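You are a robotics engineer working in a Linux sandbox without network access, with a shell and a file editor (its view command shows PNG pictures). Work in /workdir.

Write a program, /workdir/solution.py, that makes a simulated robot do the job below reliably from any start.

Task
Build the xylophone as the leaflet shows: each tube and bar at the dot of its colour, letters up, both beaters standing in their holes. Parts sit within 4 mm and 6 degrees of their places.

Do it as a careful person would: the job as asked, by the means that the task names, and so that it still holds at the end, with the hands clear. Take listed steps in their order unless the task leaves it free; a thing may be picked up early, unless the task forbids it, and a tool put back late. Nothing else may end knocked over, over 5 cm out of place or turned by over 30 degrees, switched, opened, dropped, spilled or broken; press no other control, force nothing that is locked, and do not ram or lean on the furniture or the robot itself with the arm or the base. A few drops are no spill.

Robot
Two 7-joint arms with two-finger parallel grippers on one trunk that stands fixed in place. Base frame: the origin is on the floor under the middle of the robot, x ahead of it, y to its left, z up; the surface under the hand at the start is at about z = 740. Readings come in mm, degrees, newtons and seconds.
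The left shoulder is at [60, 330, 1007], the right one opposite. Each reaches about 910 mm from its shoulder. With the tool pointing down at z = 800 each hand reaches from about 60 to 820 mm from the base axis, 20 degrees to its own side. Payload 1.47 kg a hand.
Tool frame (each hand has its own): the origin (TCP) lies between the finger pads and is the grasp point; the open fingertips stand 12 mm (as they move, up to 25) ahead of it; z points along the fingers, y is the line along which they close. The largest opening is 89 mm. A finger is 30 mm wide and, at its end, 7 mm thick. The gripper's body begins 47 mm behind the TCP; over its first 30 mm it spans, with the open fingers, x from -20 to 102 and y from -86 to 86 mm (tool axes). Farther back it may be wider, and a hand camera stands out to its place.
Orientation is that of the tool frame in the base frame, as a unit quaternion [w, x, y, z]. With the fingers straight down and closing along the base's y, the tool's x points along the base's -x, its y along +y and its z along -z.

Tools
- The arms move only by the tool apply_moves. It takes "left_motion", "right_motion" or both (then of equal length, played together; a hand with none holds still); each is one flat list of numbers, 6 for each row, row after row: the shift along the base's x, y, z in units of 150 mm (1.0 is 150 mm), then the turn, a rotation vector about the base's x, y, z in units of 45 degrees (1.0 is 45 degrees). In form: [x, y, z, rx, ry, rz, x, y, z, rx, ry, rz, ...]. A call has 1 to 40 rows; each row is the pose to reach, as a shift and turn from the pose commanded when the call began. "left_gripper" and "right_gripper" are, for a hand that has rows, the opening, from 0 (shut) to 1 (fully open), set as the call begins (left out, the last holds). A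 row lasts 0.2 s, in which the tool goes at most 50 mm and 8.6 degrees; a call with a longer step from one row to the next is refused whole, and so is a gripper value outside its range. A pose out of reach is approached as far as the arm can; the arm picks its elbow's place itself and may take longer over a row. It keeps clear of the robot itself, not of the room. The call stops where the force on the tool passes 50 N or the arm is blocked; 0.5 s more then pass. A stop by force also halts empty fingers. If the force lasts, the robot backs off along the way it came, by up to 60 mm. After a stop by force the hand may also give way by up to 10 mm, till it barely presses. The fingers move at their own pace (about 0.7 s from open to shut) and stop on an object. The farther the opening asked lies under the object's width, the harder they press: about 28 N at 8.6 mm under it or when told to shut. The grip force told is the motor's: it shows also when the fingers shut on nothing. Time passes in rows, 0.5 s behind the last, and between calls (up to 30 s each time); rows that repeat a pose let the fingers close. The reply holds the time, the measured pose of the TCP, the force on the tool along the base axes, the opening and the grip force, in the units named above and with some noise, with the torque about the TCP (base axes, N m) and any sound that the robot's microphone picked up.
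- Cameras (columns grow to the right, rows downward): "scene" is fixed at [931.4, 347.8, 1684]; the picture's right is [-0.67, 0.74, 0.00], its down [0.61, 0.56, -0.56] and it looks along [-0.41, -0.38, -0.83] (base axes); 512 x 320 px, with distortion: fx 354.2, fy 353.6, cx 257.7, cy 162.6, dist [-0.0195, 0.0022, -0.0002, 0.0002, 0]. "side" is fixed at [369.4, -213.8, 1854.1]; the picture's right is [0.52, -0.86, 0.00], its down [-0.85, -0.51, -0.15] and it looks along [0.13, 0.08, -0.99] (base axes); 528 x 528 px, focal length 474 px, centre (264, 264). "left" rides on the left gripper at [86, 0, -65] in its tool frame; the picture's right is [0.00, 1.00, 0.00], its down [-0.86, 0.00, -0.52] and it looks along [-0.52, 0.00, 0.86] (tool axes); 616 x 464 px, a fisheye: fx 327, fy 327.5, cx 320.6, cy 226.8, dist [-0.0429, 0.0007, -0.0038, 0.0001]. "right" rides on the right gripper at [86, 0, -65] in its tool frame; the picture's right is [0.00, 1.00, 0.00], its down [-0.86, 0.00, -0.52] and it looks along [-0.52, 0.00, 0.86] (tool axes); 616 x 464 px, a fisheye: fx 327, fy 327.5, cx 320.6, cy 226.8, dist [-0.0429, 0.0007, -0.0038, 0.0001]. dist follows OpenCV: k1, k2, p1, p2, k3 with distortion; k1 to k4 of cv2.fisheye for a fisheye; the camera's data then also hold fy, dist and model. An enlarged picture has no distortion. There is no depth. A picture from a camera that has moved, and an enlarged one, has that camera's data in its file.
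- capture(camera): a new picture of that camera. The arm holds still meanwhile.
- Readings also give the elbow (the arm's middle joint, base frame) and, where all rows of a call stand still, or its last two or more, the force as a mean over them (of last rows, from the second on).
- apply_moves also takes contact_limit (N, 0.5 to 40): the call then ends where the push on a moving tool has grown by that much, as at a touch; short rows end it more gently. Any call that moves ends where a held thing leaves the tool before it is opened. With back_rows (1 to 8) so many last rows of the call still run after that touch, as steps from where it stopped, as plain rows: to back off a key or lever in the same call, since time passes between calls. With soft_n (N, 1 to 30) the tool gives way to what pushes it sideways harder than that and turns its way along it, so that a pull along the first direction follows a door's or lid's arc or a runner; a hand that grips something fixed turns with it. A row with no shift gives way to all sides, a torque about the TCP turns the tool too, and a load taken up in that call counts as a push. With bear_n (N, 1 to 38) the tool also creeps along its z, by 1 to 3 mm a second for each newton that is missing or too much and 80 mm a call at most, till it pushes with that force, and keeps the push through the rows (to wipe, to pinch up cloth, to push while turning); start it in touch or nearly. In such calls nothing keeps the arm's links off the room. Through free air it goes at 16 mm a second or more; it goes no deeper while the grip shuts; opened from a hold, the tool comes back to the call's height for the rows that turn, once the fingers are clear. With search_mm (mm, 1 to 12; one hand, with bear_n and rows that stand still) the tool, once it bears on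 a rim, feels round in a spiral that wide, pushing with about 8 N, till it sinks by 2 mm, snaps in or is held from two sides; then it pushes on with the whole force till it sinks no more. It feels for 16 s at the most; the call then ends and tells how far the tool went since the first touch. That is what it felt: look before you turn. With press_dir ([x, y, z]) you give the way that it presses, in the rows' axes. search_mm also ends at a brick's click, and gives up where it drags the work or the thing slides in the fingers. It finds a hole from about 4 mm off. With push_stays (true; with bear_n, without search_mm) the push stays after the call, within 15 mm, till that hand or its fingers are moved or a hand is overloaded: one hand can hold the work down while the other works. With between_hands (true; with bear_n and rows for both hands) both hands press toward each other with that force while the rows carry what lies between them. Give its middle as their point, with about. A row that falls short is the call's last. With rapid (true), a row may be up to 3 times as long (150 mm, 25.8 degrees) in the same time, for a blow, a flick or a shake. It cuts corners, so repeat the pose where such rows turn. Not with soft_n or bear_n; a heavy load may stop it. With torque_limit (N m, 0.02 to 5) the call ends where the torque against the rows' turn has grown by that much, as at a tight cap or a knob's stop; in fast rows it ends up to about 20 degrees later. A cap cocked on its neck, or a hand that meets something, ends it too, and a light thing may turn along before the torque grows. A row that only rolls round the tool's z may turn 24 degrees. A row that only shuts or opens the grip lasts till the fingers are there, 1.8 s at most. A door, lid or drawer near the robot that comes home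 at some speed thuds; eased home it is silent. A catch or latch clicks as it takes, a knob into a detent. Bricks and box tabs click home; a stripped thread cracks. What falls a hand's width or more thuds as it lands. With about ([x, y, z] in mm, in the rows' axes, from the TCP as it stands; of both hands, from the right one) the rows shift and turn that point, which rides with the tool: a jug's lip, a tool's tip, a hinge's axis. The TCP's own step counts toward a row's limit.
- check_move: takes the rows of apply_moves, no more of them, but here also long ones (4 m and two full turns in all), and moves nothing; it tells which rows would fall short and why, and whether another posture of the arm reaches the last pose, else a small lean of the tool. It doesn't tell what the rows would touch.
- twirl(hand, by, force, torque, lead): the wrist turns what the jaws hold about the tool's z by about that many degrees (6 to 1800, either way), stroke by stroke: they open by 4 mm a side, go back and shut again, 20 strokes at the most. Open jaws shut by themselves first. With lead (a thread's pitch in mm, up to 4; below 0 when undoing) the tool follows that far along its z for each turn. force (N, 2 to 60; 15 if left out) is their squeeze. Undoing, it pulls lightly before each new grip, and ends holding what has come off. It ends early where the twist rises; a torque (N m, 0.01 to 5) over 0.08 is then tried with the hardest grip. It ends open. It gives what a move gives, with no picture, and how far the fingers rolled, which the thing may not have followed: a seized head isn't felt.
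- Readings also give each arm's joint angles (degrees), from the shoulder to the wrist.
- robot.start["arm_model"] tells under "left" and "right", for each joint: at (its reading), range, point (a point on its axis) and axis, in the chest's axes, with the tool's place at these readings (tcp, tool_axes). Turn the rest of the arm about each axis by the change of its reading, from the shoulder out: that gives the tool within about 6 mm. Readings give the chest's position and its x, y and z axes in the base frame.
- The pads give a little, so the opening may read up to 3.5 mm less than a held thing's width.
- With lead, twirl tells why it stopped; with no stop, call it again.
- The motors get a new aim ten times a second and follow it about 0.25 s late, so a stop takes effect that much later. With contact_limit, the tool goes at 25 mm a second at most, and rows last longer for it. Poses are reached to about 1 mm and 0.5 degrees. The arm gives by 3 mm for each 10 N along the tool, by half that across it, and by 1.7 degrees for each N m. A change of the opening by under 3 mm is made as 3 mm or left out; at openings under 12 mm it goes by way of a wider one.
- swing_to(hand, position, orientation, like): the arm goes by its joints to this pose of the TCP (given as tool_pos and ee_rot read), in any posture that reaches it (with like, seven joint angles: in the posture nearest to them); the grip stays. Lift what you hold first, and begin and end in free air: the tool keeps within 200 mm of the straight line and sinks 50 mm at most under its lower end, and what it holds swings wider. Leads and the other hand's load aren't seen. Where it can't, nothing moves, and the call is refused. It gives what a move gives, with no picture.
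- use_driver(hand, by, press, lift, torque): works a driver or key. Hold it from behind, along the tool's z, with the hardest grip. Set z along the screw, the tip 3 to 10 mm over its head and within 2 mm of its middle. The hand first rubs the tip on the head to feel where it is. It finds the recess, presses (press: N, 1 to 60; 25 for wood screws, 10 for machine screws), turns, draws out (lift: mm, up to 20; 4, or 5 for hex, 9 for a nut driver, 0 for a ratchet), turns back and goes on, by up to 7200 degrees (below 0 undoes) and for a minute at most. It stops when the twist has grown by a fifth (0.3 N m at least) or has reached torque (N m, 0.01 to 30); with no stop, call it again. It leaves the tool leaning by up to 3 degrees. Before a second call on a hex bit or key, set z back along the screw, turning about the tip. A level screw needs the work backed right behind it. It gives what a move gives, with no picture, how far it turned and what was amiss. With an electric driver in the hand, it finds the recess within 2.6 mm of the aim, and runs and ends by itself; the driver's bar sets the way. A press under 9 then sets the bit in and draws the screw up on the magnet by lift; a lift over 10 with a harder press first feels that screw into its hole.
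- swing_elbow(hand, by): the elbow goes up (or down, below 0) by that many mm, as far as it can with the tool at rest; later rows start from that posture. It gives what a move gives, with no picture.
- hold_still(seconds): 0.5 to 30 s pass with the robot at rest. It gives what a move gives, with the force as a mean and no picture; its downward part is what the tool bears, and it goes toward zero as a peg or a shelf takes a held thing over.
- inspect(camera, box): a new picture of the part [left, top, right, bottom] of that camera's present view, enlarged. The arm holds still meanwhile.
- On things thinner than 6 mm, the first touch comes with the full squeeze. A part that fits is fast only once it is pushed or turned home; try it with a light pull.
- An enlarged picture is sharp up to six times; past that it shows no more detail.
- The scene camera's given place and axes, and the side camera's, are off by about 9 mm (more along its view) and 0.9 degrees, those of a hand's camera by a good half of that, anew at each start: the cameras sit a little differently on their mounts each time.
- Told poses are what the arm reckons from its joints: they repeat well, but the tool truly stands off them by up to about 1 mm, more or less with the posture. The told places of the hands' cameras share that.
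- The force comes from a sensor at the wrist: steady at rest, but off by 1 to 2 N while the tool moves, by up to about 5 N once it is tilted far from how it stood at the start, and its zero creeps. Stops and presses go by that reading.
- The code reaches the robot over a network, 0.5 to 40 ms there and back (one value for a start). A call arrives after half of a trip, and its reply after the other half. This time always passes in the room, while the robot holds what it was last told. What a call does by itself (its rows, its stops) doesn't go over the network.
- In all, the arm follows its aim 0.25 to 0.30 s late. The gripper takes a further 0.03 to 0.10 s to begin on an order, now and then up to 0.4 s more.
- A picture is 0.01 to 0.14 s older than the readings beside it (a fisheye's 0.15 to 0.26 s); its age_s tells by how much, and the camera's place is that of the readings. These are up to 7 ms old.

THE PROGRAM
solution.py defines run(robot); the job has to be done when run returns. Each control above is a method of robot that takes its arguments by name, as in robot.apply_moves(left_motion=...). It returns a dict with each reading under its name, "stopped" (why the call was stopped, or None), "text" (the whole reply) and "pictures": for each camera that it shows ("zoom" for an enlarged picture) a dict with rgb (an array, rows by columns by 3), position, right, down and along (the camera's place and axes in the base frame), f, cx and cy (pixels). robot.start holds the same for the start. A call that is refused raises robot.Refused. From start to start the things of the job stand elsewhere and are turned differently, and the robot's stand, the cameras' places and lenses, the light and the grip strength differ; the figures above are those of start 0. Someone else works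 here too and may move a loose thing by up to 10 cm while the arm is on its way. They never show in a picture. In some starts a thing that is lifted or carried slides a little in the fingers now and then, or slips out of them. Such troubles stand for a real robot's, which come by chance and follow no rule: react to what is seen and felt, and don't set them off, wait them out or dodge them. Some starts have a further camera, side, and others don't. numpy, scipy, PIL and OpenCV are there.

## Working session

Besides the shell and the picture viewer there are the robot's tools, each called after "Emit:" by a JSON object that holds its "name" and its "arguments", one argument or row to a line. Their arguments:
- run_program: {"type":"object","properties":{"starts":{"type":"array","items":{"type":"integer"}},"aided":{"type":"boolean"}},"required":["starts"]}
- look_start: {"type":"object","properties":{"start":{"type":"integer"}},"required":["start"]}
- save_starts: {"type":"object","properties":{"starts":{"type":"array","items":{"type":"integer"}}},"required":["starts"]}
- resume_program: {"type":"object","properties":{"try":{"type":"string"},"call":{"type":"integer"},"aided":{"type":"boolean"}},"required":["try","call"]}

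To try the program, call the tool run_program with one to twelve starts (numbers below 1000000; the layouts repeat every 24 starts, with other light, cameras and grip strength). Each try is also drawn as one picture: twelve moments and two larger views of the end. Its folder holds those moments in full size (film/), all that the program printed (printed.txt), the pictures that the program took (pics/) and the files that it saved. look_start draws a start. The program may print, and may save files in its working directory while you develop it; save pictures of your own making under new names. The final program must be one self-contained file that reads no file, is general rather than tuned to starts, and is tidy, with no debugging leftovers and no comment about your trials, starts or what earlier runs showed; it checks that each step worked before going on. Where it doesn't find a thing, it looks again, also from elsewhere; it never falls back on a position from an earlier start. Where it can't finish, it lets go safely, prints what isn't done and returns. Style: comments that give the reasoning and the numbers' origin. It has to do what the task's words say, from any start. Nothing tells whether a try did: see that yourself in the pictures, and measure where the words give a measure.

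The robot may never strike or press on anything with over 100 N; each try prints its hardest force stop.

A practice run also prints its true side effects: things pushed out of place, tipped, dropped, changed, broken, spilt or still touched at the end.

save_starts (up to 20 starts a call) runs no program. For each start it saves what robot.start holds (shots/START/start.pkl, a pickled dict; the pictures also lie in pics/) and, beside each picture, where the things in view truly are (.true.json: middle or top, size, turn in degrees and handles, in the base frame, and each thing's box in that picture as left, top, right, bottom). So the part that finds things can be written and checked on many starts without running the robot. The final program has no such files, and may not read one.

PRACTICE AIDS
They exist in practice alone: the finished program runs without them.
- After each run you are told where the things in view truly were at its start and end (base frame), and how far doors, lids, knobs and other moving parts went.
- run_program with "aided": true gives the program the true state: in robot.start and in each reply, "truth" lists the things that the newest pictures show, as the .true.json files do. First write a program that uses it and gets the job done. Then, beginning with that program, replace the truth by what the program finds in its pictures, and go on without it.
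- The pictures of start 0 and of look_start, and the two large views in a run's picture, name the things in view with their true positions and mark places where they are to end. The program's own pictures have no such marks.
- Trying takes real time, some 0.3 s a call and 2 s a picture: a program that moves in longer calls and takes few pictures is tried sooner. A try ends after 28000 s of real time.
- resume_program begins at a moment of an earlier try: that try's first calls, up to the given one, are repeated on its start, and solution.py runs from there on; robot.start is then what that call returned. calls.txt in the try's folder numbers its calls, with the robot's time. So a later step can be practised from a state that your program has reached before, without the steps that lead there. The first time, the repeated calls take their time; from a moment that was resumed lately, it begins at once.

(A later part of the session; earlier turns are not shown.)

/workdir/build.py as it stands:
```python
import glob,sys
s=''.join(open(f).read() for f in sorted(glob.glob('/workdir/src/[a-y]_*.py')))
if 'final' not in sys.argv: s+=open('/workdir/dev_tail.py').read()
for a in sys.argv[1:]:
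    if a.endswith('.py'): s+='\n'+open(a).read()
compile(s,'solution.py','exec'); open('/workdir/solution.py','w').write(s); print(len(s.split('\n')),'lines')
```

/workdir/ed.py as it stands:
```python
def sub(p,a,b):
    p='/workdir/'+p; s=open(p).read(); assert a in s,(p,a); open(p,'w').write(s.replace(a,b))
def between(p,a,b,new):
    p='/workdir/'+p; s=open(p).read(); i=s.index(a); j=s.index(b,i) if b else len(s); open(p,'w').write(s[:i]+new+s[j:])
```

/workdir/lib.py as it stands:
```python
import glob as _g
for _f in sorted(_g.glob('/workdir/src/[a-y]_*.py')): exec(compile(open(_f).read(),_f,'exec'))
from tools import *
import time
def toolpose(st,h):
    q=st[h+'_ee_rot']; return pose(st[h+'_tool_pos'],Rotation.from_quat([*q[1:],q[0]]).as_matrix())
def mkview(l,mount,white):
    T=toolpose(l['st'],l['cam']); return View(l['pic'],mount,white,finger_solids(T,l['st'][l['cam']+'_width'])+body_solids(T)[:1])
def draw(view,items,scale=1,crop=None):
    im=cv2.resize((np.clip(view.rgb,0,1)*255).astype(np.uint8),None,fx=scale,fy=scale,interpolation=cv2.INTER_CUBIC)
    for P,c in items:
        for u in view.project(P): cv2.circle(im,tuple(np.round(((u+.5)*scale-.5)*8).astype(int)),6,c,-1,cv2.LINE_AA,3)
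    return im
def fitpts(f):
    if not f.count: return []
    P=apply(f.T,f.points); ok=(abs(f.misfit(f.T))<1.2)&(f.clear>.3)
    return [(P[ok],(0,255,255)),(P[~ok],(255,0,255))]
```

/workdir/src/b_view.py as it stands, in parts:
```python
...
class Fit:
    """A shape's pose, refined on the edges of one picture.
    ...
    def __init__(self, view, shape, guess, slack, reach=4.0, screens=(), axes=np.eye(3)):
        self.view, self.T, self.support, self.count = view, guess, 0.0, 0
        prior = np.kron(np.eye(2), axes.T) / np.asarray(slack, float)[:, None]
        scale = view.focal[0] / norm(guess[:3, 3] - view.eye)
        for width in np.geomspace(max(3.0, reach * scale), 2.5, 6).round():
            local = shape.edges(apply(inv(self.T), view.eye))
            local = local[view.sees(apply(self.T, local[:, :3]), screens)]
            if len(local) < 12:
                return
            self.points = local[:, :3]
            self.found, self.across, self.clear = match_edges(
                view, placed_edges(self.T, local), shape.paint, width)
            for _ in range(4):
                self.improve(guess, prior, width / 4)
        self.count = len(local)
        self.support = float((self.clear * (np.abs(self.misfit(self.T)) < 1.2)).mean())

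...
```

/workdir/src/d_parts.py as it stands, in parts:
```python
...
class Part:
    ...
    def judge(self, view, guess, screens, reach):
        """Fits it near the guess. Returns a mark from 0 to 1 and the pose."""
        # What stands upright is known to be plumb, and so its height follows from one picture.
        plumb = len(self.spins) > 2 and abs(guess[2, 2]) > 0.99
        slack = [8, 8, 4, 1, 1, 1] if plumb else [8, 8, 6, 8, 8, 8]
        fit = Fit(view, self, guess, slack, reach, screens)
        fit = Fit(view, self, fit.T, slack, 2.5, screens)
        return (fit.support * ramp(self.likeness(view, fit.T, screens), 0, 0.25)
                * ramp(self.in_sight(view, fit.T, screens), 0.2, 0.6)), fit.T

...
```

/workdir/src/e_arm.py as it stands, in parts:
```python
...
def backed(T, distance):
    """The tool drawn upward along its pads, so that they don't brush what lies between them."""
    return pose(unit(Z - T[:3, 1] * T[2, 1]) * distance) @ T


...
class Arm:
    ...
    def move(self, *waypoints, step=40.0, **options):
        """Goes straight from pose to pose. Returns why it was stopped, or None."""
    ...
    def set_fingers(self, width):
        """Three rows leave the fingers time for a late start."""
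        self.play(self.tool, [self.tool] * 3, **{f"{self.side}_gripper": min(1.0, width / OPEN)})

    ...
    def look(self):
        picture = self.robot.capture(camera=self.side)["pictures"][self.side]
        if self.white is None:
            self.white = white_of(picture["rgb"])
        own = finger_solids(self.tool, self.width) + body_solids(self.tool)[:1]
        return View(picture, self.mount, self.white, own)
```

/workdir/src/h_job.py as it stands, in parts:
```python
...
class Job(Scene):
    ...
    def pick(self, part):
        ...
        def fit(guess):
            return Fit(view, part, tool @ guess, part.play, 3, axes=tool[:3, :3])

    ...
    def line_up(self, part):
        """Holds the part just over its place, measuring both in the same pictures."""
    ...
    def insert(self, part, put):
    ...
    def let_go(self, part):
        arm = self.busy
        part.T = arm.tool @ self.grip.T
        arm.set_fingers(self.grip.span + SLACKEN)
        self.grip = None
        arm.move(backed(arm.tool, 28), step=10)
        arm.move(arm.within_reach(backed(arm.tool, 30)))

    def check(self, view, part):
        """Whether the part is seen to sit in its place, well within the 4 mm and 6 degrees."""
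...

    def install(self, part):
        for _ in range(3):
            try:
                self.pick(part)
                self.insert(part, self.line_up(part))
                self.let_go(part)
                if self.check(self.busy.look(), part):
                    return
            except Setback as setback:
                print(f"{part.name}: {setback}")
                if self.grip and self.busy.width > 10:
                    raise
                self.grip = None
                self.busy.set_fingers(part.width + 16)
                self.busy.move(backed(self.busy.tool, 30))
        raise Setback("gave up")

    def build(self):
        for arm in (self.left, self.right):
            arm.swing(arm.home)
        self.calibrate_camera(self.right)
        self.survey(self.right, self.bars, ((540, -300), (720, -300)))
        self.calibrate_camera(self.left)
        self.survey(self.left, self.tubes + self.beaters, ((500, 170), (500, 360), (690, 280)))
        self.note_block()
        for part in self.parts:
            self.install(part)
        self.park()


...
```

```bash
cd /workdir; cut -c1-220 runs/009_start0/log.txt | sed -n '/CAL left/,$p' | grep -v "spot .* 0.[0-4]"; grep "swing" runs/009_start0/log.txt | head -14 | cut -c1-140
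```

```text
CAL left [0.9, 4.56, 8.42, -0.42, 0.63, 0.45] frame [598.6, -97.2, 837.0] 172.0
  #43 l swing n0  [462.4, 183.7, 1013.0] F [-0.2, 0.4, 1.2] w 88.7 q [67, -41, -43, 146, -47, 41, 34] t 64.3 
  #44 l apply n2  [463.2, 183.5, 1009.8] F [-0.5, 0.3, 1.5] w 88.7 q [68, -40, -44, 146, -47, 41, 33] t 65.2 
  #45 VIEW 11
 spot red tube 0.88 [638.9, 276.8, 823.6] err[5.0, 2.4, -7.3] tilt1.6/0
 spot orange tube 0.86 [512.4, 97.3, 819.9] err[-0.5, -0.2, 3.4] tilt0.9/0
 spot yellow tube 0.84 [636.0, 194.3, 811.7] err[1.9, -0.6, -1.3] tilt1.5/0
 spot green tube 0.84 [589.5, 330.1, 794.2] err[1.6, 1.1, -3.3] tilt0.3/0
 spot blue tube 0.91 [495.4, 275.4, 793.2] err[0.6, 0.9, -3.3] tilt1.2/0
 spot purple tube 0.89 [647.7, 110.3, 780.0] err[1.1, -2.1, -2.5] tilt1.5/0
 spot beater 1 0.87 [715.0, 280.8, 912.1] err[7.9, 3.6, -6.4] tilt0.8/2
 spot beater 2 0.51 [337.1, 211.2, 917.4] err[-367.1, 17.5, -1.1] tilt1.1/0
  #46 l swing n0  [461.6, 356.6, 1013.1] F [-1.1, 0.4, 1.1] w 88.7 q [36, -44, -36, 150, -43, 41, 31] t 69.4 
  #47 l apply n2  [459.8, 357.2, 1009.8] F [-1.2, 0.3, 1.3] w 88.7 q [35, -44, -36, 151, -43, 40, 31] t 70.4 
  #48 VIEW 12
 spot red tube 0.87 [637.3, 272.3, 824.8] err[3.4, -3.3, -6.2] tilt1.7/0
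 spot orange tube 0.97 [511.8, 91.0, 810.1] err[-0.9, -6.7, -6.4] tilt1.1/0
 spot yellow tube 0.78 [634.9, 193.3, 811.9] err[0.1, -1.9, -1.1] tilt0.4/0
 spot green tube 0.9 [588.3, 328.9, 794.9] err[0.7, -0.2, -2.6] tilt0.8/0
 spot purple tube 0.95 [647.1, 107.8, 779.0] err[0.0, -4.2, -3.5] tilt0.1/0
  #49 l swing n0  [650.4, 284.5, 1013.0] F [-0.8, 0.4, 1.1] w 88.7 q [6, 2, -2, 118, 0, 27, 0] t 74.7 
  #50 l apply n2  [651.0, 281.9, 1010.0] F [-1.0, 0.3, 1.4] w 88.7 q [7, 3, -2, 118, 0, 27, 0] t 76.4 
  #51 VIEW 13
 spot red tube 0.88 [634.7, 274.7, 829.2] err[-0.1, -1.3, -1.8] tilt1.3/0
 spot beater 1 0.98 [708.1, 277.7, 913.2] err[1.1, 1.7, -5.3] tilt0.0/2
 spot beater 2 0.92 [704.8, 192.9, 913.1] err[-0.1, -1.4, -5.4] tilt0.5/0
INSTALL red tube cpu 13
 plan 2.9 left tilt31 lean0 az -60 open 49 direct True
  #52 l swing n0  [633.3, 281.7, 1014.4] F [0.5, 0.5, 1.0] w 88.7 q [3, 7, -7, 106, 35, 54, -82] t 79.7 
  #53 l apply n4  [633.5, 282.5, 895.4] F [0.6, 0.6, 0.9] w 88.7 q [2, 16, -4, 114, 44, 41, -95] t 81.0 
  #54 VIEW 14
 spot green tube 0.81 [587.4, 330.3, 795.7] err[-0.9, 1.4, -1.7] tilt0.6/0
 close red tube True [634.6, 275.0, 829.4] err[-0.7, 0.4, -1.6] tilt0.7/0 [0.25, 0.27, 0.92, 0.92]
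 plan 2.5 left tilt31 lean0 az -60 open 49 direct True
  #55 l apply n3 {'left_gripper': 0.55} [634.0, 282.5, 895.7] F [0.4, 0.6, 1.0] w 48.7 q [2, 16, -5, 114, 44, 41, -94] t 83.1 
  #56 l apply n2  [630.8, 281.2, 873.3] F [0.6, 0.2, 1.0] w 48.7 q [1, 18, -4, 114, 45, 41, -96] t 84.1 
  #57 l apply n8 {'contact_limit': 6} [631.0, 281.1, 842.0] F [0.4, 0.3, 1.3] w 48.7 q [1, 22, -3, 114, 48, 38, -98] t 86.2 
  #58 l apply n3 {'left_gripper': 0.0} [631.1, 281.2, 842.1] F [0.4, 0.4, 1.5] w 32.9 q [1, 22, -3, 114, 48, 38, -98] t 87.5 
  #59 l apply n4  [631.3, 281.3, 871.7] F [0.4, 0.5, 0.5] w 32.9 q [1, 19, -4, 114, 45, 41, -95] t 88.8 
  #60 l apply n18  [729.2, -111.7, 974.7] F [0.0, 0.5, 0.8] w 32.9 q [35, 50, -5, 53, 8, 45, -8] t 93.2 
  #61 VIEW 15
 grip [0.9] 0.9 [0.3, 0.3, -1.5, 0.7, 0.7, 0.4] err[-0.5, 0.2, -0.4] tilt1.5/1
 frame True 0.91 158 [-0.54, 0.96, -0.3, -0.06, 0.03, 0.03]
  #62 l apply n3  [729.5, -111.6, 943.2] F [0.1, 0.5, 1.2] w 32.9 q [36, 52, -6, 55, 12, 43, -11] t 94.5 
  #63 VIEW 16
 grip [0.9] 0.9 [0.1, -0.2, 0.1, 0.2, 0.1, 0.1] err[-0.2, 0.9, -0.1] tilt0.2/0
 frame True 0.91 139 [1.03, -0.29, 1.09, -0.05, -0.02, -0.06]
 put (np.float64(2.1), 'drop', np.float64(6.0))
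  #64 l apply n2  [730.5, -111.0, 941.5] F [0.1, 0.4, 0.9] w 32.9 q [36, 52, -7, 54, 12, 44, -10] t 95.6 
  #65 l apply n2  [730.9, -110.9, 939.0] F [-0.1, 0.2, 1.0] w 32.9 q [35, 52, -6, 55, 13, 43, -11] t 96.6 
 astray 0.05
  #66 l apply n9 {'contact_limit': 3} [730.2, -111.7, 930.1] F [0.0, 0.7, 1.2] w 32.9 q [36, 52, -6, 56, 12, 41, -11] t 98.9 
  #67 l apply n17 {'contact_limit': 6} [730.8, -111.4, 868.9] F [-0.2, 0.5, 1.0] w 32.9 q [35, 56, -5, 59, 13, 34, -12] t 102.9 
  #68 l apply n3 {'left_gripper': 0.44} [730.9, -111.3, 868.7] F [0.1, 0.6, 1.5] w 39.1 q [35, 56, -5, 59, 13, 34, -13] t 104.2 
  #69 l apply n4  [731.7, -110.7, 897.1] F [0.1, 0.5, 1.3] w 39.1 q [35, 54, -5, 58, 13, 37, -12] t 105.5 
  #70 l apply n2  [732.1, -110.0, 927.5] F [0.4, 0.5, 1.3] w 39.1 q [35, 53, -5, 55, 12, 41, -11] t 106.6 
  #71 VIEW 17
 frame True 0.87 136 [-0.79, 0.13, -0.26, -0.02, 0.04, 0.02]
 CHECK red tube True 1.0 [0.2, -0.6, 0.1, -0.4, -0.7, 0.0] err[-0.4, 0.4, -1.0] tilt0.9/0
INSTALL orange tube cpu 14
 plan 2.4 left tilt31 lean0 az -90 open 49 direct True
  #72 l apply n4  [727.8, -107.7, 1013.9] F [0.1, 0.5, 1.4] w 39.1 q [34, 51, -5, 45, 10, 54, -9] t 108.3 
  #73 l swing n0  [510.9, 98.3, 1013.7] F [1.2, 0.4, 0.7] w 39.1 q [38, -1, -22, 117, 35, 59, -91] t 110.6 
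  #74 l apply n5  [511.9, 98.4, 881.8] F [0.8, 0.5, 0.8] w 39.1 q [37, 9, -20, 125, 49, 47, -108] t 112.2 
  #75 VIEW 18
 spot orange tube 0.89 [512.6, 97.6, 815.8] err[-0.4, 0.8, -0.7] tilt0.4/0
 close orange tube True [512.6, 97.6, 815.8] err[-0.4, 0.8, -0.7] tilt0.4/0 [0.26, 0.27, 0.89, 0.89]
 plan 2.0 left tilt31 lean0 az -90 open 49 direct True
  #76 l apply n3 {'left_gripper': 0.55} [511.8, 98.3, 881.8] F [1.1, 0.5, 0.7] w 48.7 q [37, 9, -20, 125, 49, 47, -108] t 114.1 
  #77 l apply n2  [512.7, 105.0, 859.5] F [0.8, 0.5, 0.9] w 48.7 q [36, 12, -20, 125, 50, 45, -110] t 115.0 
  #78 l apply n8 {'contact_limit': 6} [512.2, 104.7, 828.5] F [1.2, 0.4, 1.0] w 49.3 q [38, 16, -21, 125, 56, 44, -115] t 117.1 
  #79 l apply n3 {'left_gripper': 0.0} [512.8, 105.0, 828.6] F [1.1, 0.7, 0.8] w 32.5 q [38, 16, -21, 125, 55, 43, -115] t 118.7 
  #80 l apply n4  [512.2, 105.1, 858.5] F [1.0, 0.6, 0.1] w 32.5 q [38, 12, -22, 125, 51, 45, -110] t 120.0 
  #81 l apply n14  [544.9, 67.0, 1007.4] F [0.8, 0.2, 0.7] w 0.0 q [39, 5, -21, 109, 36, 57, -85] t 121.8 stopped in row 6 (left hand): the held thing left the tool; the commanded pose is now the measured one
   TEXT ['heard: thud']
SETBACK the left arm was stopped (stopped in row 6 (left hand): the held thing left the tool; the commanded pose is now the measured one)
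  #82 l apply n3 {'left_gripper': 0.55} [544.9, 66.8, 1007.5] F [0.8, 0.6, 0.7] w 49.3 q [39, 5, -21, 109, 36, 57, -85] t 123.4 
  #83 l apply n2  [545.2, 67.1, 1037.6] F [1.0, 0.6, 0.6] w 49.3 q [39, 4, -21, 106, 34, 61, -82] t 124.3 
  #84 l swing n0  [477.1, 115.8, 1012.7] F [-0.3, 0.4, 1.5] w 49.3 q [-26, -32, 49, 139, 43, 37, -31] t 126.4 
  #85 l apply n3  [477.8, 115.5, 970.3] F [-0.3, 0.4, 1.3] w 49.3 q [-25, -26, 53, 143, 46, 27, -33] t 127.5 
  #86 VIEW 19
 spot orange tube 0.96 [588.1, 31.7, 754.5] err[0.3, -0.9, -3.6] tilt85.4/87
SETBACK no grip on it is free and in reach
  #87 l apply n3 {'left_gripper': 0.55} [477.8, 115.6, 970.5] F [-0.3, 0.5, 1.3] w 49.3 q [-25, -26, 53, 143, 46, 27, -33] t 130.8 
  #88 l apply n2  [477.5, 115.3, 1000.5] F [-0.6, 0.7, 1.1] w 49.3 q [-24, -30, 49, 141, 44, 33, -31] t 131.8 
SETBACK no grip on it is free and in reach
  #89 l apply n3 {'left_gripper': 0.55} [477.4, 115.3, 1000.3] F [-0.7, 0.6, 1.4] w 49.3 q [-24, -30, 49, 141, 44, 33, -31] t 134.0 
  #90 l apply n2  [478.0, 115.9, 1030.6] F [-0.3, 0.7, 1.4] w 49.3 q [-25, -33, 47, 138, 43, 39, -31] t 134.9 
SETBACK gave up
  #1 l swing n0  [430.0, 451.0, 1100.1] F [-0.8, 0.5, 1.0] w 88.7 q [-22, -36, 0, 135, 10, 57, -26] t 3.0 
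  #2 r swing n0  [430.1, -450.4, 1099.7] F [-1.2, 0.6, 0.4] w 88.7 q [-22, -35, 0, 135, 11, 57, -26] t 5.9 
  #3 r swing n0  [553.8, -134.5, 1117.1] F [-0.7, 0.5, 0.3] w 88.7 q [-21, -16, 38, 116, 15, 45, -11] t 7.4 
  #6 r swing n0  [565.8, -61.3, 1013.0] F [-1.9, 0.8, 0.6] w 88.7 q [53, 16, -16, 95, -28, 68, 93] t 12.0 
  #10 r swing n0  [563.2, -172.8, 1013.6] F [1.4, -0.6, 0.4] w 88.7 q [51, -7, -45, 128, 62, 43, -101] t 19.4 
  #16 r swing n0  [594.4, -96.9, 1010.2] F [-0.1, -0.1, 0.3] w 88.7 q [24, 9, 0, 103, 0, 52, 0] t 27.1 
  #20 r swing n0  [500.5, -302.4, 1012.4] F [-1.2, 0.6, 0.9] w 88.7 q [55, -39, -47, 143, -48, 41, 35] t 31.8 
  #23 r swing n0  [680.6, -302.2, 1012.8] F [-1.2, -0.1, 0.5] w 88.7 q [-51, 15, 57, 110, -23, 31, 16] t 37.3 
  #26 r swing n0  [429.9, -449.8, 1099.8] F [-1.1, 0.3, 0.5] w 88.7 q [-23, -35, 0, 135, 11, 57, -26] t 40.5 
  #28 l swing n0  [563.5, -119.1, 1012.5] F [-1.8, 0.7, 0.7] w 88.7 q [57, 38, -9, 61, -25, 77, 86] t 44.4 
  #32 l swing n0  [581.8, -1.7, 1014.3] F [1.1, 0.5, 1.2] w 88.7 q [-23, 15, 50, 111, 52, 37, -92] t 51.6 
  #36 l swing n0  [615.2, -61.5, 1012.7] F [1.3, 0.4, 0.5] w 88.7 q [15, 40, 16, 59, 20, 76, -84] t 56.5 
  #40 l swing n0  [605.3, -107.7, 1011.0] F [0.1, 0.4, 0.5] w 88.7 q [39, 35, 0, 65, 0, 64, 0] t 61.0 
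  #43 l swing n0  [462.4, 183.7, 1013.0] F [-0.2, 0.4, 1.2] w 88.7 q [67, -41, -43, 146, -47, 41, 34] t 64.3 
```

```bash
cd /workdir
python3 - <<'E'
from ed import *
p='src/h_job.py'
between(p,'    def install(','    def build(','''    def install(self, part):
        for _ in range(2):
            try:
                self.pick(part)
                self.insert(part, self.line_up(part))
                self.let_go(part)
                if self.check(self.busy.look(), part):
                    return
            except Setback as setback:
                print(f"{part.name}: {str(setback)[:90]}")
                self.grip = None
                self.busy.set_fingers(part.width + 16)
                self.busy.move(backed(self.busy.tool, 30))

''')
p='src/b_view.py'
sub(p,"for width in np.geomspace(max(3.0, reach * scale), 2.5, 6).round():","for width in np.geomspace(max(3.0, reach * scale), 2.5, 5).round()[[0, 0, 1, 2, 2, 3, 4, 4]]:")
sub(p,"for _ in range(4):\n                self.improve","for _ in range(3):\n                self.improve")
p='src/d_parts.py'
sub(p,"slack = [8, 8, 4, 1, 1, 1] if plumb","slack = [10, 10, 1.2, 0.6, 0.6, 1] if plumb")
sub(p,"        fit = Fit(view, self, fit.T, slack, 2.5, screens)\n","")
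E
python3 build.py
cat > lg.sh <<'E'
#!/bin/bash
# lg.sh run [pattern] : condensed log
for d in /workdir/runs/$1*; do echo "== $d"; grep -v "^  #" $d/log.txt | grep -v "^ spot\|astray\|^ frame True" | sed 's/np.float64//g' | cut -c1-${2:-150}; done
E
chmod +x lg.sh
```

```text
1450 lines
```

Emit:
{"name": "run_program", "arguments": {
  "starts": [1,4,8,12],
  "aided": true
}}

```text
start 1: the program ran to its end; ended at 720 s after 495 calls; force stops 0; side effects: none; picture: runs/010_start1/film.png
truly, at the start (base frame, mm): xylophone frame middle [607.0, 10.0, 810.0], turned 17.0 degrees; red resonator middle [635.0, 325.0, 788.0], turned -90.0 degrees; red bar middle [581.0, -330.0, 760.0], turned -180.0 degrees; orange resonator middle [495.0, 245.0, 783.0], turned -90.0 degrees; orange bar middle [786.0, -350.0, 758.0], turned 21.0 degrees; yellow resonator middle [614.0, 178.0, 774.0], turned -179.0 degrees; yellow bar middle [465.0, -330.0, 760.0], turned -180.0 degrees; green resonator middle [446.0, 193.0, 769.0], turned 45.0 degrees; green bar middle [639.0, -330.0, 760.0], turned -180.0 degrees; blue resonator middle [445.0, 379.0, 766.0], turned 26.0 degrees; blue bar middle [523.0, -330.0, 760.0], turned -180.0 degrees; purple resonator middle [560.0, 184.0, 761.0], turned -13.0 degrees; purple bar middle [697.0, -330.0, 760.0], turned -180.0 degrees; xylophone beater middle [705.0, 325.0, 837.0], turned -90.0 degrees; xylophone beater middle [705.0, 245.0, 837.0], turned -90.0 degrees; recorder middle joint middle [467.0, 555.0, 760.0], turned -90.0 degrees
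truly, at the end (base frame, mm): xylophone frame middle [607.0, 10.0, 810.0], turned 17.0 degrees; red resonator middle [475.0, -30.0, 809.0], turned -133.0 degrees; red bar middle [476.0, -30.0, 865.0], turned -163.0 degrees; orange resonator middle [519.0, -16.0, 814.0], turned -133.0 degrees; orange bar middle [519.0, -17.0, 865.0], turned -164.0 degrees; yellow resonator middle [562.0, -3.0, 818.0], turned 151.0 degrees; yellow bar middle [564.0, -3.0, 865.0], turned -163.0 degrees; green resonator middle [607.0, 10.0, 823.0], turned 49.0 degrees; green bar middle [606.0, 10.0, 865.0], turned 17.0 degrees; blue resonator middle [553.0, 313.0, 768.0], turned 153.0 degrees; blue bar middle [552.0, -234.0, 754.0], turned 171.0 degrees; purple resonator middle [696.0, 37.0, 830.0], turned -134.0 degrees; purple bar middle [696.0, 38.0, 865.0], turned -163.0 degrees; xylophone beater middle [830.0, 94.0, 748.0], turned 179.0 degrees; xylophone beater middle [838.0, 74.0, 748.0], turned -180.0 degrees; recorder foot joint middle [529.0, 480.0, 762.0], turned -90.0 degrees
blue tube: the left arm was stopped (stopped in row 9 (left hand): the held thing left the tool; the 
blue tube: no grip on it is free and in reach
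orange bar: it sticks on the way in
orange bar: no grip on it is free and in reach
green bar: the right arm was stopped (stopped in row 5 (right hand): the held thing left the tool; th
blue bar: the right arm was stopped (stopped in row 5 (right hand): the held thing left the tool; th
blue bar: the right arm was stopped (stopped in row 9 (right hand): the held thing left the tool; th
beater 1: it sticks on the way in
beater 1: it wasn't found
beater 2: the frame has moved
beater 2: no grip on it is free and in reach

start 4: the program ran to its end; ended at 642 s after 467 calls; force stops 0; side effects: none; picture: runs/010_start4/film.png
truly, at the start (base frame, mm): xylophone frame middle [557.0, 25.0, 810.0], turned -163.0 degrees; red resonator middle [585.0, 425.0, 788.0], turned -90.0 degrees; red bar middle [540.0, -222.0, 760.0], turned 176.0 degrees; orange resonator middle [570.0, 243.0, 778.0], turned 139.0 degrees; orange bar middle [714.0, -236.0, 760.0], turned 176.0 degrees; yellow resonator middle [659.0, 234.0, 774.0], turned -104.0 degrees; yellow bar middle [424.0, -213.0, 760.0], turned 176.0 degrees; green resonator middle [400.0, 474.0, 769.0], turned 94.0 degrees; green bar middle [598.0, -227.0, 760.0], turned 176.0 degrees; blue resonator middle [407.0, 291.0, 766.0], turned -177.0 degrees; blue bar middle [482.0, -218.0, 760.0], turned 176.0 degrees; purple resonator middle [492.0, 222.0, 761.0], turned -166.0 degrees; purple bar middle [656.0, -231.0, 760.0], turned 176.0 degrees; xylophone beater middle [657.0, 426.0, 838.0], turned -90.0 degrees; xylophone beater middle [655.0, 344.0, 838.0], turned -90.0 degrees; tube board middle [545.0, 385.0, 762.0], turned -90.0 degrees
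truly, at the end (base frame, mm): xylophone frame middle [557.0, 25.0, 810.0], turned -163.0 degrees; red resonator middle [689.0, 64.0, 809.0], turned -103.0 degrees; red bar middle [690.0, 64.0, 865.0], turned -164.0 degrees; orange resonator middle [645.0, 52.0, 814.0], turned -130.0 degrees; orange bar middle [646.0, 50.0, 865.0], turned -164.0 degrees; yellow resonator middle [602.0, 39.0, 818.0], turned -132.0 degrees; yellow bar middle [603.0, 38.0, 865.0], turned -163.0 degrees; green resonator middle [557.0, 25.0, 823.0], turned 142.0 degrees; green bar middle [557.0, 24.0, 865.0], turned -163.0 degrees; blue resonator middle [513.0, 13.0, 826.0], turned 149.0 degrees; blue bar middle [513.0, 12.0, 865.0], turned -163.0 degrees; purple resonator middle [470.0, 0.0, 830.0], turned -149.0 degrees; purple bar middle [469.0, -1.0, 865.0], turned -164.0 degrees; xylophone beater middle [424.0, -48.0, 883.0], turned -90.0 degrees; xylophone beater middle [406.0, 16.0, 883.0], turned -89.0 degrees; recorder foot joint middle [480.0, 580.0, 762.0], turned -90.0 degrees

start 8: the program ran to its end; ended at 675 s after 472 calls; force stops 0; side effects: none; picture: runs/010_start8/film.png
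truly, at the start (base frame, mm): xylophone frame middle [475.0, -4.0, 810.0], turned -85.0 degrees; red resonator middle [554.0, 330.0, 788.0], turned -89.0 degrees; red bar middle [545.0, -317.0, 760.0], turned 179.0 degrees; orange resonator middle [615.0, 179.0, 778.0], turned 78.0 degrees; orange bar middle [719.0, -319.0, 760.0], turned 179.0 degrees; yellow resonator middle [555.0, 250.0, 779.0], turned -89.0 degrees; yellow bar middle [430.0, -332.0, 760.0], turned -9.0 degrees; green resonator middle [484.0, 329.0, 774.0], turned -89.0 degrees; green bar middle [603.0, -317.0, 760.0], turned 179.0 degrees; blue resonator middle [414.0, 328.0, 771.0], turned -89.0 degrees; blue bar middle [487.0, -316.0, 760.0], turned 179.0 degrees; purple resonator middle [671.0, 166.0, 761.0], turned 85.0 degrees; purple bar middle [661.0, -318.0, 760.0], turned 179.0 degrees; xylophone beater middle [623.0, 331.0, 837.0], turned -89.0 degrees; xylophone beater middle [625.0, 251.0, 837.0], turned -89.0 degrees; bar board middle [574.0, -317.0, 746.0], turned -91.0 degrees
truly, at the end (base frame, mm): xylophone frame middle [474.0, -4.0, 810.0], turned -85.0 degrees; red resonator middle [462.0, 134.0, 809.0], turned -114.0 degrees; red bar middle [463.0, 133.0, 865.0], turned 95.0 degrees; orange resonator middle [466.0, 89.0, 814.0], turned 85.0 degrees; orange bar middle [467.0, 89.0, 865.0], turned 96.0 degrees; yellow resonator middle [470.0, 43.0, 818.0], turned -114.0 degrees; yellow bar middle [470.0, 43.0, 865.0], turned -85.0 degrees; green resonator middle [474.0, -2.0, 823.0], turned -99.0 degrees; green bar middle [473.0, -3.0, 865.0], turned 95.0 degrees; blue resonator middle [478.0, -48.0, 826.0], turned -70.0 degrees; blue bar middle [479.0, -49.0,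 865.0], turned 95.0 degrees; purple resonator middle [481.0, -94.0, 830.0], turned 79.0 degrees; purple bar middle [482.0, -95.0, 865.0], turned 95.0 degrees; xylophone beater middle [576.0, -308.0, 757.0], turned -151.0 degrees; xylophone beater middle [484.0, -194.0, 748.0], turned -83.0 degrees; recorder foot joint middle [480.0, 480.0, 762.0], turned -90.0 degrees
beater 1: it sticks on the way in
beater 1: no grip on it is free and in reach
beater 2: it sticks on the way in
beater 2: no grip on it is free and in reach

start 12: the program ran to its end; ended at 928 s after 654 calls; force stops 0; side effects: none; picture: runs/010_start12/film.png
truly, at the start (base frame, mm): xylophone frame middle [646.0, -81.0, 810.0], turned -169.0 degrees; red resonator middle [614.0, 326.0, 788.0], turned 72.0 degrees; red bar middle [649.0, -315.0, 760.0], turned -178.0 degrees; orange resonator middle [545.0, 245.0, 783.0], turned -90.0 degrees; orange bar middle [823.0, -310.0, 760.0], turned -178.0 degrees; yellow resonator middle [685.0, 245.0, 779.0], turned -90.0 degrees; yellow bar middle [533.0, -318.0, 760.0], turned -178.0 degrees; green resonator middle [496.0, 254.0, 769.0], turned -74.0 degrees; green bar middle [707.0, -313.0, 760.0], turned -178.0 degrees; blue resonator middle [684.0, 324.0, 771.0], turned -113.0 degrees; blue bar middle [591.0, -317.0, 760.0], turned -178.0 degrees; purple resonator middle [537.0, 132.0, 761.0], turned -77.0 degrees; purple bar middle [765.0, -311.0, 760.0], turned -178.0 degrees; xylophone beater middle [757.0, 327.0, 838.0], turned -90.0 degrees; xylophone beater middle [755.0, 245.0, 838.0], turned -90.0 degrees; bar board middle [678.0, -314.0, 746.0], turned -88.0 degrees
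truly, at the end (base frame, mm): xylophone frame middle [646.0, -81.0, 810.0], turned -169.0 degrees; red resonator middle [781.0, -54.0, 809.0], turned 103.0 degrees; red bar middle [782.0, -54.0, 865.0], turned -169.0 degrees; orange resonator middle [736.0, -63.0, 814.0], turned -20.0 degrees; orange bar middle [736.0, -63.0, 865.0], turned -168.0 degrees; yellow resonator middle [691.0, -71.0, 818.0], turned -153.0 degrees; yellow bar middle [690.0, -72.0, 865.0], turned -169.0 degrees; green resonator middle [496.0, 254.0, 769.0], turned -74.0 degrees; green bar middle [646.0, -81.0, 865.0], turned -170.0 degrees; blue resonator middle [602.0, -89.0, 826.0], turned -114.0 degrees; blue bar middle [602.0, -89.0, 865.0], turned -169.0 degrees; purple resonator middle [537.0, 132.0, 761.0], turned -77.0 degrees; purple bar middle [578.0, -93.0, 874.0], turned 11.0 degrees; xylophone beater middle [508.0, -144.0, 883.0], turned -130.0 degrees; xylophone beater middle [755.0, 245.0, 837.0], turned -90.0 degrees; recorder middle joint middle [517.0, 555.0, 760.0], turned -90.0 degrees
green tube: it wasn't found
green tube: it wasn't found
purple tube: it wasn't found
purple tube: it wasn't found
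red bar: it sticks on the way in
red bar: it wasn't found
purple bar: the frame has moved
purple bar: it wasn't found
beater 1: the frame has moved
beater 1: no grip on it is free and in reach
beater 2: no grip on it is free and in reach
beater 2: no grip on it is free and in reach
```

```bash
cd /workdir; ./lg.sh 010_start1/ 170 | cut -c1-150 | grep -v "^ plan\|^ put" | head -90; grep -B3 -A1 "sticks" runs/010_start*/log.txt | cut -c10-190 | head -40
```

```text
== /workdir/runs/010_start1/calls.txt
== /workdir/runs/010_start1/film
== /workdir/runs/010_start1/film.png
== /workdir/runs/010_start1/log.pkl
== /workdir/runs/010_start1/log.txt
== /workdir/runs/010_start1/pics
== /workdir/runs/010_start1/printed.txt
== /workdir/runs/010_start1/solution.py
start1/log.txt- astray 1.26
start1/log.txt-  #262 r apply n8 {'contact_limit': 3} [525.4, -24.3, 905.6] F [-1.7, -0.7, 0.2] w 33.3 q [-1, 25, 27, 100, 21, 62, -91] t 371.0 
start1/log.txt-  #263 r apply n5 {'contact_limit': 6} [525.4, -23.5, 897.2] F [-0.5, 0.2, -1.1] w 32.7 q [-1, 26, 28, 100, 21, 61, -92] t 372.3 stopped in row 4 (right hand): the fo
start1/log.txt:SETBACK it sticks on the way in
start1/log.txt-  #264 r apply n3 {'right_gripper': 0.54} [525.9, -23.4, 897.5] F [-0.4, 0.2, 0.4] w 47.7 q [-1, 26, 27, 100, 21, 61, -91] t 373.7 

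start1/log.txt- astray 0.06
start1/log.txt-  #422 l apply n9 {'contact_limit': 3} [733.4, 92.3, 1010.8] F [-2.8, -0.4, 0.3] w 23.7 q [20, 26, -11, 90, 70, 43, -92] t 614.9 
start1/log.txt-  #423 l apply n10 {'contact_limit': 6} [734.0, 92.9, 991.1] F [-2.9, -0.4, 0.4] w 23.7 q [19, 28, -10, 91, 72, 42, -95] t 617.1 stopped in row 8 (left hand): the for
start1/log.txt:SETBACK it sticks on the way in
start1/log.txt-  #424 l apply n3 {'left_gripper': 0.45} [733.5, 92.0, 992.4] F [-2.8, -0.5, 0.1] w 39.6 q [20, 28, -10, 91, 72, 42, -94] t 618.4 

start12/log.txt- astray 0.15
start12/log.txt-  #369 r apply n9 {'contact_limit': 3} [775.1, -64.2, 909.4] F [-1.0, 0.0, -0.1] w 33.1 q [1, 53, 20, 59, 18, 51, -102] t 522.8 
start12/log.txt-  #370 r apply n6 {'contact_limit': 6} [774.9, -64.0, 907.4] F [-0.5, -0.2, -0.4] w 32.9 q [1, 53, 21, 59, 18, 51, -102] t 523.9 stopped in row 3 (right hand): the f
start12/log.txt:SETBACK it sticks on the way in
start12/log.txt-  #371 r apply n3 {'right_gripper': 0.54} [776.1, -64.5, 907.4] F [-0.3, 0.2, -0.1] w 47.5 q [1, 53, 21, 59, 17, 51, -102] t 525.2 

start8/log.txt- astray 0.08
start8/log.txt-  #371 l apply n8 {'contact_limit': 3} [520.2, -142.6, 1019.8] F [-0.4, 0.0, 2.0] w 23.6 q [26, 20, 24, 91, -14, 47, 15] t 533.9 
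start8/log.txt-  #372 l apply n11 {'contact_limit': 6} [520.3, -142.7, 1019.8] F [-0.1, 0.0, 1.1] w 23.6 q [25, 20, 24, 91, -14, 46, 15] t 535.1 stopped in row 4 (left hand): the fo
start8/log.txt:SETBACK it sticks on the way in
start8/log.txt-  #373 l apply n3 {'left_gripper': 0.45} [520.3, -142.8, 1019.8] F [-0.3, 0.1, 0.1] w 40.0 q [25, 20, 24, 91, -14, 47, 15] t 536.6 

start8/log.txt- astray 0.48
start8/log.txt-  #429 l apply n8 {'contact_limit': 3} [448.2, -149.2, 1018.7] F [-0.2, 0.0, 2.4] w 23.6 q [57, 11, -5, 102, -4, 44, 15] t 615.9 
start8/log.txt-  #430 l apply n11 {'contact_limit': 6} [448.7, -149.5, 1018.6] F [-0.1, 0.0, 0.5] w 23.6 q [56, 11, -5, 102, -4, 43, 15] t 617.1 stopped in row 3 (left hand): the fo
start8/log.txt:SETBACK it sticks on the way in
start8/log.txt-  #431 l apply n3 {'left_gripper': 0.45} [447.6, -149.4, 1018.5] F [-0.3, 0.0, 0.0] w 39.6 q [57, 11, -5, 102, -5, 44, 15] t 618.5 grep: /workdir/runs/010_start1/calls.txt/log.txt: Not a directory
grep: /workdir/runs/010_start1/film/log.txt: No such file or directory
grep: /workdir/runs/010_start1/film.png/log.txt: Not a directory
grep: /workdir/runs/010_start1/log.pkl/log.txt: Not a directory
grep: /workdir/runs/010_start1/log.txt/log.txt: Not a directory
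grep: /workdir/runs/010_start1/pics/log.txt: No such file or directory
grep: /workdir/runs/010_start1/printed.txt/log.txt: Not a directory
grep: /workdir/runs/010_start1/solution.py/log.txt: Not a directory
```

```bash
cd /workdir; sed -i 's#for d in /workdir/runs/$1\*#for d in /workdir/runs/$1#' lg.sh; ./lg.sh 010_start12 120 | sed -n '1,200p' | grep -v "^ put"; grep -B8 "frame has moved" runs/010_start*/log.txt | grep "frame False\|VIEW"
```

```text
== /workdir/runs/010_start12
CAL right [1.34, -5.08, -9.86, 0.18, 0.03, -0.8] frame [645.4, -81.1, 837.5] -168.3
CAL left [1.27, -4.67, -1.88, -0.11, -0.52, -0.12] frame [645.4, -81.4, 835.8] -168.7
INSTALL red tube cpu 10
 plan 3.3 left tilt31 lean0 az -60 open 49 direct True
 close red tube True [612.8, 324.2, 827.3] err[-1.2, -1.3, -3.7] tilt0.7/0 [0.92]
 plan 2.9 left tilt31 lean0 az -60 open 49 direct True
 grip [0.77] 0.83 [0.8, 1.3, -1.1, 0.2, 0.8, 0.1] err[-0.0, -0.9, -2.4] tilt0.9/1
 grip [0.84] 0.84 [-0.1, 0.1, -0.2, 0.0, -0.0, 0.0] err[-0.2, -1.5, -2.4] tilt0.1/0
 CHECK red tube True 1.0 [-0.1, -0.4, 0.7, -0.4, -0.3, 0.0] err[-0.1, -1.8, -1.9] tilt0.5/0
INSTALL orange tube cpu 14
 plan 2.6 left tilt40 lean0 az -60 open 49 direct True
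 close orange tube True [543.6, 242.8, 819.5] err[-1.4, -1.8, -2.0] tilt0.6/0 [0.93]
 plan 2.4 left tilt40 lean0 az -60 open 49 direct True
 grip [0.79] 0.8 [0.3, 1.4, 0.5, 0.6, -0.1, 0.5] err[-0.8, -1.5, -3.2] tilt0.5/1
 grip [0.89] 0.89 [-0.4, -0.1, -0.3, 0.1, -0.3, 0.1] err[0.1, -1.1, -3.1] tilt0.7/0
 CHECK orange tube True 0.97 [0.3, 0.3, 1.3, 0.0, -0.6, 0.0] err[1.9, -0.9, -0.2] tilt0.6/0
INSTALL yellow tube cpu 19
 plan 2.2 left tilt22 lean0 az 45 open 49 direct True
 close yellow tube True [685.3, 244.3, 810.6] err[0.2, -0.9, -2.4] tilt0.4/0 [0.88]
 plan 2.0 left tilt22 lean0 az 45 open 49 direct True
 grip [0.8] 0.8 [0.5, 1.1, -0.3, 0.1, 0.0, 0.0] err[-1.0, -1.9, -2.4] tilt0.2/0
 grip [0.8] 0.8 [0.1, 0.3, -0.2, -0.0, 0.0, -0.0] err[-0.2, -1.2, -2.0] tilt0.1/0
 CHECK yellow tube True 0.99 [0.2, 0.3, 0.6, 0.6, 0.1, -0.0] err[-0.9, -1.1, -3.0] tilt0.6/0
INSTALL green tube cpu 20
 plan 2.6 left tilt22 lean0 az -90 open 49 direct True
 close green tube False False  [0.53, 0.51, 0.19, 0.15]
SETBACK it wasn't found
SETBACK it wasn't found
INSTALL blue tube cpu 43
 plan 2.0 left tilt22 lean0 az -60 open 49 direct True
 close blue tube True [683.2, 323.3, 793.4] err[-0.9, -0.3, -3.1] tilt0.9/0 [0.9]
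 plan 1.6 left tilt22 lean0 az -60 open 49 direct True
 grip [0.8] 0.8 [0.3, 1.6, -0.0, 0.4, 0.4, 0.2] err[-2.0, -0.6, -2.3] tilt1.0/2
 grip [0.86] 0.86 [0.6, -0.0, -0.3, 0.4, -0.0, 0.2] err[-2.0, -1.4, -2.4] tilt0.6/1
 CHECK blue tube True 1.0 [0.8, -0.1, 0.5, 0.1, 0.6, 0.0] err[-1.4, -1.8, 0.1] tilt0.6/0
INSTALL purple tube cpu 45
 plan 3.2 left tilt22 lean0 az -90 open 49 direct True
 close purple tube False False  [0.52, 0.52, 0.18]
SETBACK it wasn't found
SETBACK it wasn't found
INSTALL red bar cpu 69
 plan 9.3 right tilt35 lean16 az 92 open 43 direct True
 close red bar True [649.0, -315.5, 766.9] err[-0.2, -0.5, -0.1] tilt1.6/0 [0.98]
 plan 8.3 right tilt35 lean16 az 92 open 43 direct True
 close red bar True [649.3, -314.8, 766.9] err[0.1, 0.2, -0.1] tilt1.2/0 [0.96]
 plan 8.2 right tilt35 lean16 az 92 open 43 direct True
 grip [0.97] 0.97 [-1.2, -1.1, 0.0, -2.6, 0.3, -3.2] err[-0.1, -0.8, -0.1] tilt4.0/6
 grip [0.95] 0.95 [0.1, -0.0, 0.4, -0.3, 0.1, -0.3] err[-0.4, -0.1, -0.2] tilt7.6/9
SETBACK it sticks on the way in
SETBACK it wasn't found
INSTALL orange bar cpu 97
 plan 9.2 right tilt11 lean11 az 92 open 50 direct True
 close orange bar True [823.3, -309.8, 767.3] err[0.2, 0.1, 0.3] tilt0.8/0 [0.88]
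 plan 8.8 right tilt22 lean16 az 92 open 43 direct True
 close orange bar True [822.9, -312.2, 767.7] err[-0.1, -2.1, 0.7] tilt0.8/0 [0.95]
 plan 8.6 right tilt22 lean16 az 92 open 43 direct True
 grip [0.89] 0.89 [1.2, -1.0, 1.2, -3.6, -0.4, -3.3] err[-0.1, -0.7, -0.1] tilt4.8/8
 grip [0.74] 0.82 [-0.4, -0.3, 0.3, -1.9, 0.2, -0.4] err[0.2, -1.2, -0.8] tilt2.0/3
 CHECK orange bar True 0.88 [-0.4, -0.7, -2.4, -0.3, -0.6, 0.3] err[-0.9, -1.5, -2.3] tilt0.7/0
INSTALL yellow bar cpu 104
 plan 3.4 right tilt31 lean0 az 93 open 48 direct True
 close yellow bar True [533.0, -318.9, 766.0] err[-0.1, -1.1, -1.0] tilt1.3/0 [0.98]
 plan 3.2 right tilt31 lean0 az 92 open 48 direct True
 grip [0.99] 0.99 [0.3, -0.1, -0.5, -0.1, 0.7, 0.0] err[-0.2, -0.8, -1.1] tilt0.4/1
 grip [0.97] 0.97 [-0.0, -0.1, 0.0, 0.5, 0.0, 0.2] err[-0.4, -0.3, -0.5] tilt0.3/1
 CHECK yellow bar True 0.98 [-0.6, -0.3, 0.3, -0.5, -0.1, 0.2] err[0.7, -0.8, 1.6] tilt0.5/0
INSTALL green bar cpu 106
 plan 3.0 right tilt31 lean0 az 93 open 48 direct True
 close green bar True [706.1, -313.8, 764.6] err[-1.0, -0.9, -2.4] tilt1.5/0 [0.98]
 plan 2.9 right tilt31 lean0 az 92 open 48 direct True
 grip [0.97] 0.97 [0.8, -0.0, -1.7, -1.3, 1.0, -0.9] err[0.5, -0.3, -0.5] tilt1.6/1
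 grip [0.99] 0.99 [0.1, -0.2, -0.5, -0.1, 0.3, -0.1] err[-0.2, -0.5, 0.2] tilt0.8/0
 CHECK green bar True 0.99 [0.6, -0.6, -1.5, -1.1, -0.5, -0.6] err[0.3, -0.9, -0.9] tilt1.1/0
INSTALL blue bar cpu 108
 plan 2.9 right tilt31 lean0 az 92 open 48 direct True
 close blue bar True [590.5, -317.1, 765.5] err[-0.6, -0.1, -1.5] tilt0.7/0 [0.97]
 plan 2.9 right tilt31 lean0 az 92 open 48 direct True
 grip [0.93] 0.93 [0.4, 0.1, -0.7, 0.0, -0.1, 0.1] err[-0.3, -0.6, -0.5] tilt0.3/0
 grip [0.96] 0.96 [-0.0, -0.2, -0.3, 0.2, 0.1, 0.1] err[0.6, -0.9, -0.7] tilt0.5/1
 CHECK blue bar True 1.0 [0.5, 0.5, -0.5, -0.0, -0.5, -0.4] err[0.4, -0.2, -0.1] tilt0.5/0
INSTALL purple bar cpu 110
 plan 4.2 right tilt32 lean6 az 92 open 49 direct True
 close purple bar True [765.2, -312.6, 765.3] err[0.3, -1.8, -1.7] tilt1.4/0 [0.98]
 plan 4.2 right tilt32 lean6 az 92 open 49 direct True
 grip [0.93] 0.93 [1.2, -0.6, -1.0, 0.3, 0.8, -1.9] err[-0.2, -1.5, -1.2] tilt1.0/2
 frame False 0.53 110 [0.0, 0.0, 0.0, 0.0, 0.0, 0.0]
SETBACK the frame has moved
SETBACK it wasn't found
INSTALL beater 1 cpu 130
 plan 0.4 left tilt24 lean0 az 15 open 40 direct True
 close beater 1 True [757.9, 327.8, 915.8] err[0.8, 0.3, -2.7] tilt0.3/2 [0.61, 0.67, 0.23, 0.23]
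 plan 0.4 left tilt24 lean0 az 15 open 40 direct True
 grip [0.91] 0.91 [-0.5, 1.2, 1.4, -0.2, -1.2, -0.1] err[-0.8, -0.3, -3.9] tilt1.3/1
 grip [0.89] 0.89 [0.1, 0.2, -0.4, -0.2, 0.9, -0.1] err[-0.6, -1.9, -3.7] tilt0.9/0
 frame False 0.55 197 [0.0, 0.0, 0.0, 0.0, 0.0, 0.0]
SETBACK the frame has moved
SETBACK no grip on it is free and in reach
INSTALL beater 2 cpu 137
 plan 0.4 left tilt24 lean0 az 15 open 40 direct True
 close beater 2 False False  [0.59, 0.57, 0.25, 0.28]
SETBACK no grip on it is free and in reach
SETBACK no grip on it is free and in reach
runs/010_start1/log.txt-  #483 VIEW 83
runs/010_start1/log.txt-  #485 VIEW 84
runs/010_start1/log.txt- frame False 1.0 24 [0.0, 0.0, 0.0, 0.0, 0.0, 0.0]
runs/010_start12/log.txt-  #526 VIEW 109
runs/010_start12/log.txt- frame False 0.53 110 [0.0, 0.0, 0.0, 0.0, 0.0, 0.0]
runs/010_start12/log.txt-  #587 VIEW 122
runs/010_start12/log.txt-  #589 VIEW 123
runs/010_start12/log.txt- frame False 0.55 197 [0.0, 0.0, 0.0, 0.0, 0.0, 0.0]
```

```bash
cd /workdir; grep -B1 "close .* False\|frame False" runs/010_start12/log.txt | grep -c . ; awk '/VIEW/{v=$3} /close .* False|frame False|close beater/{print v,$0}' runs/010_start12/log.txt | cut -c1-60; grep "spot green tube\|spot purple tube" runs/010_start12/log.txt | awk '$4>0.45' | head -12
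```

```text
14
26  close green tube False False  [0.53, 0.51, 0.19, 0.15]
53  close purple tube False False  [0.52, 0.52, 0.18]
109  frame False 0.53 110 [0.0, 0.0, 0.0, 0.0, 0.0, 0.0]
121  close beater 1 True [757.9, 327.8, 915.8] err[0.8, 0.3,
123  frame False 0.55 197 [0.0, 0.0, 0.0, 0.0, 0.0, 0.0]
128  close beater 2 False False  [0.59, 0.57, 0.25, 0.28]
 spot green tube 0.8 [495.9, 252.6, 799.5] err[-0.2, -1.3, 2.0] tilt0.2/0
 spot purple tube 0.95 [536.3, 132.5, 785.5] err[-0.7, 0.4, 3.0] tilt0.1/0
 spot green tube 0.8 [497.4, 255.2, 799.5] err[1.4, 1.2, 2.0] tilt0.1/0
 spot green tube 0.76 [499.3, 252.2, 799.9] err[3.3, -1.7, 2.4] tilt0.1/0
 spot green tube 0.57 [498.9, 252.1, 799.8] err[2.9, -1.9, 2.3] tilt0.2/0
 spot purple tube 0.62 [536.1, 131.9, 785.6] err[-0.9, -0.3, 3.1] tilt0.5/0
 spot green tube 0.51 [494.4, 252.8, 799.6] err[-1.7, -1.0, 2.1] tilt0.5/0
 spot purple tube 0.55 [534.0, 134.3, 785.7] err[-2.9, 2.2, 3.2] tilt0.3/0
 spot green tube 0.5 [485.1, 240.5, 760.5] err[-7.4, 14.7, -6.5] tilt94.1/0
 spot green tube 0.49 [707.0, -232.0, 762.5] err[211.5, -514.5, -5.3] tilt92.6/0
 spot green tube 0.52 [707.7, -390.9, 760.5] err[211.0, -616.4, -9.3] tilt88.4/0
 spot green tube 0.47 [483.5, 238.7, 760.8] err[-9.2, 13.0, -6.4] tilt93.6/0
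```

```bash
cd /workdir; python3 dbg.py 010_start12 26:green_tube 53:purple_tube 109:frame 123:frame 121:beater_1 128:beater_2 8:frame 10:frame
```

```text
(no output)
```

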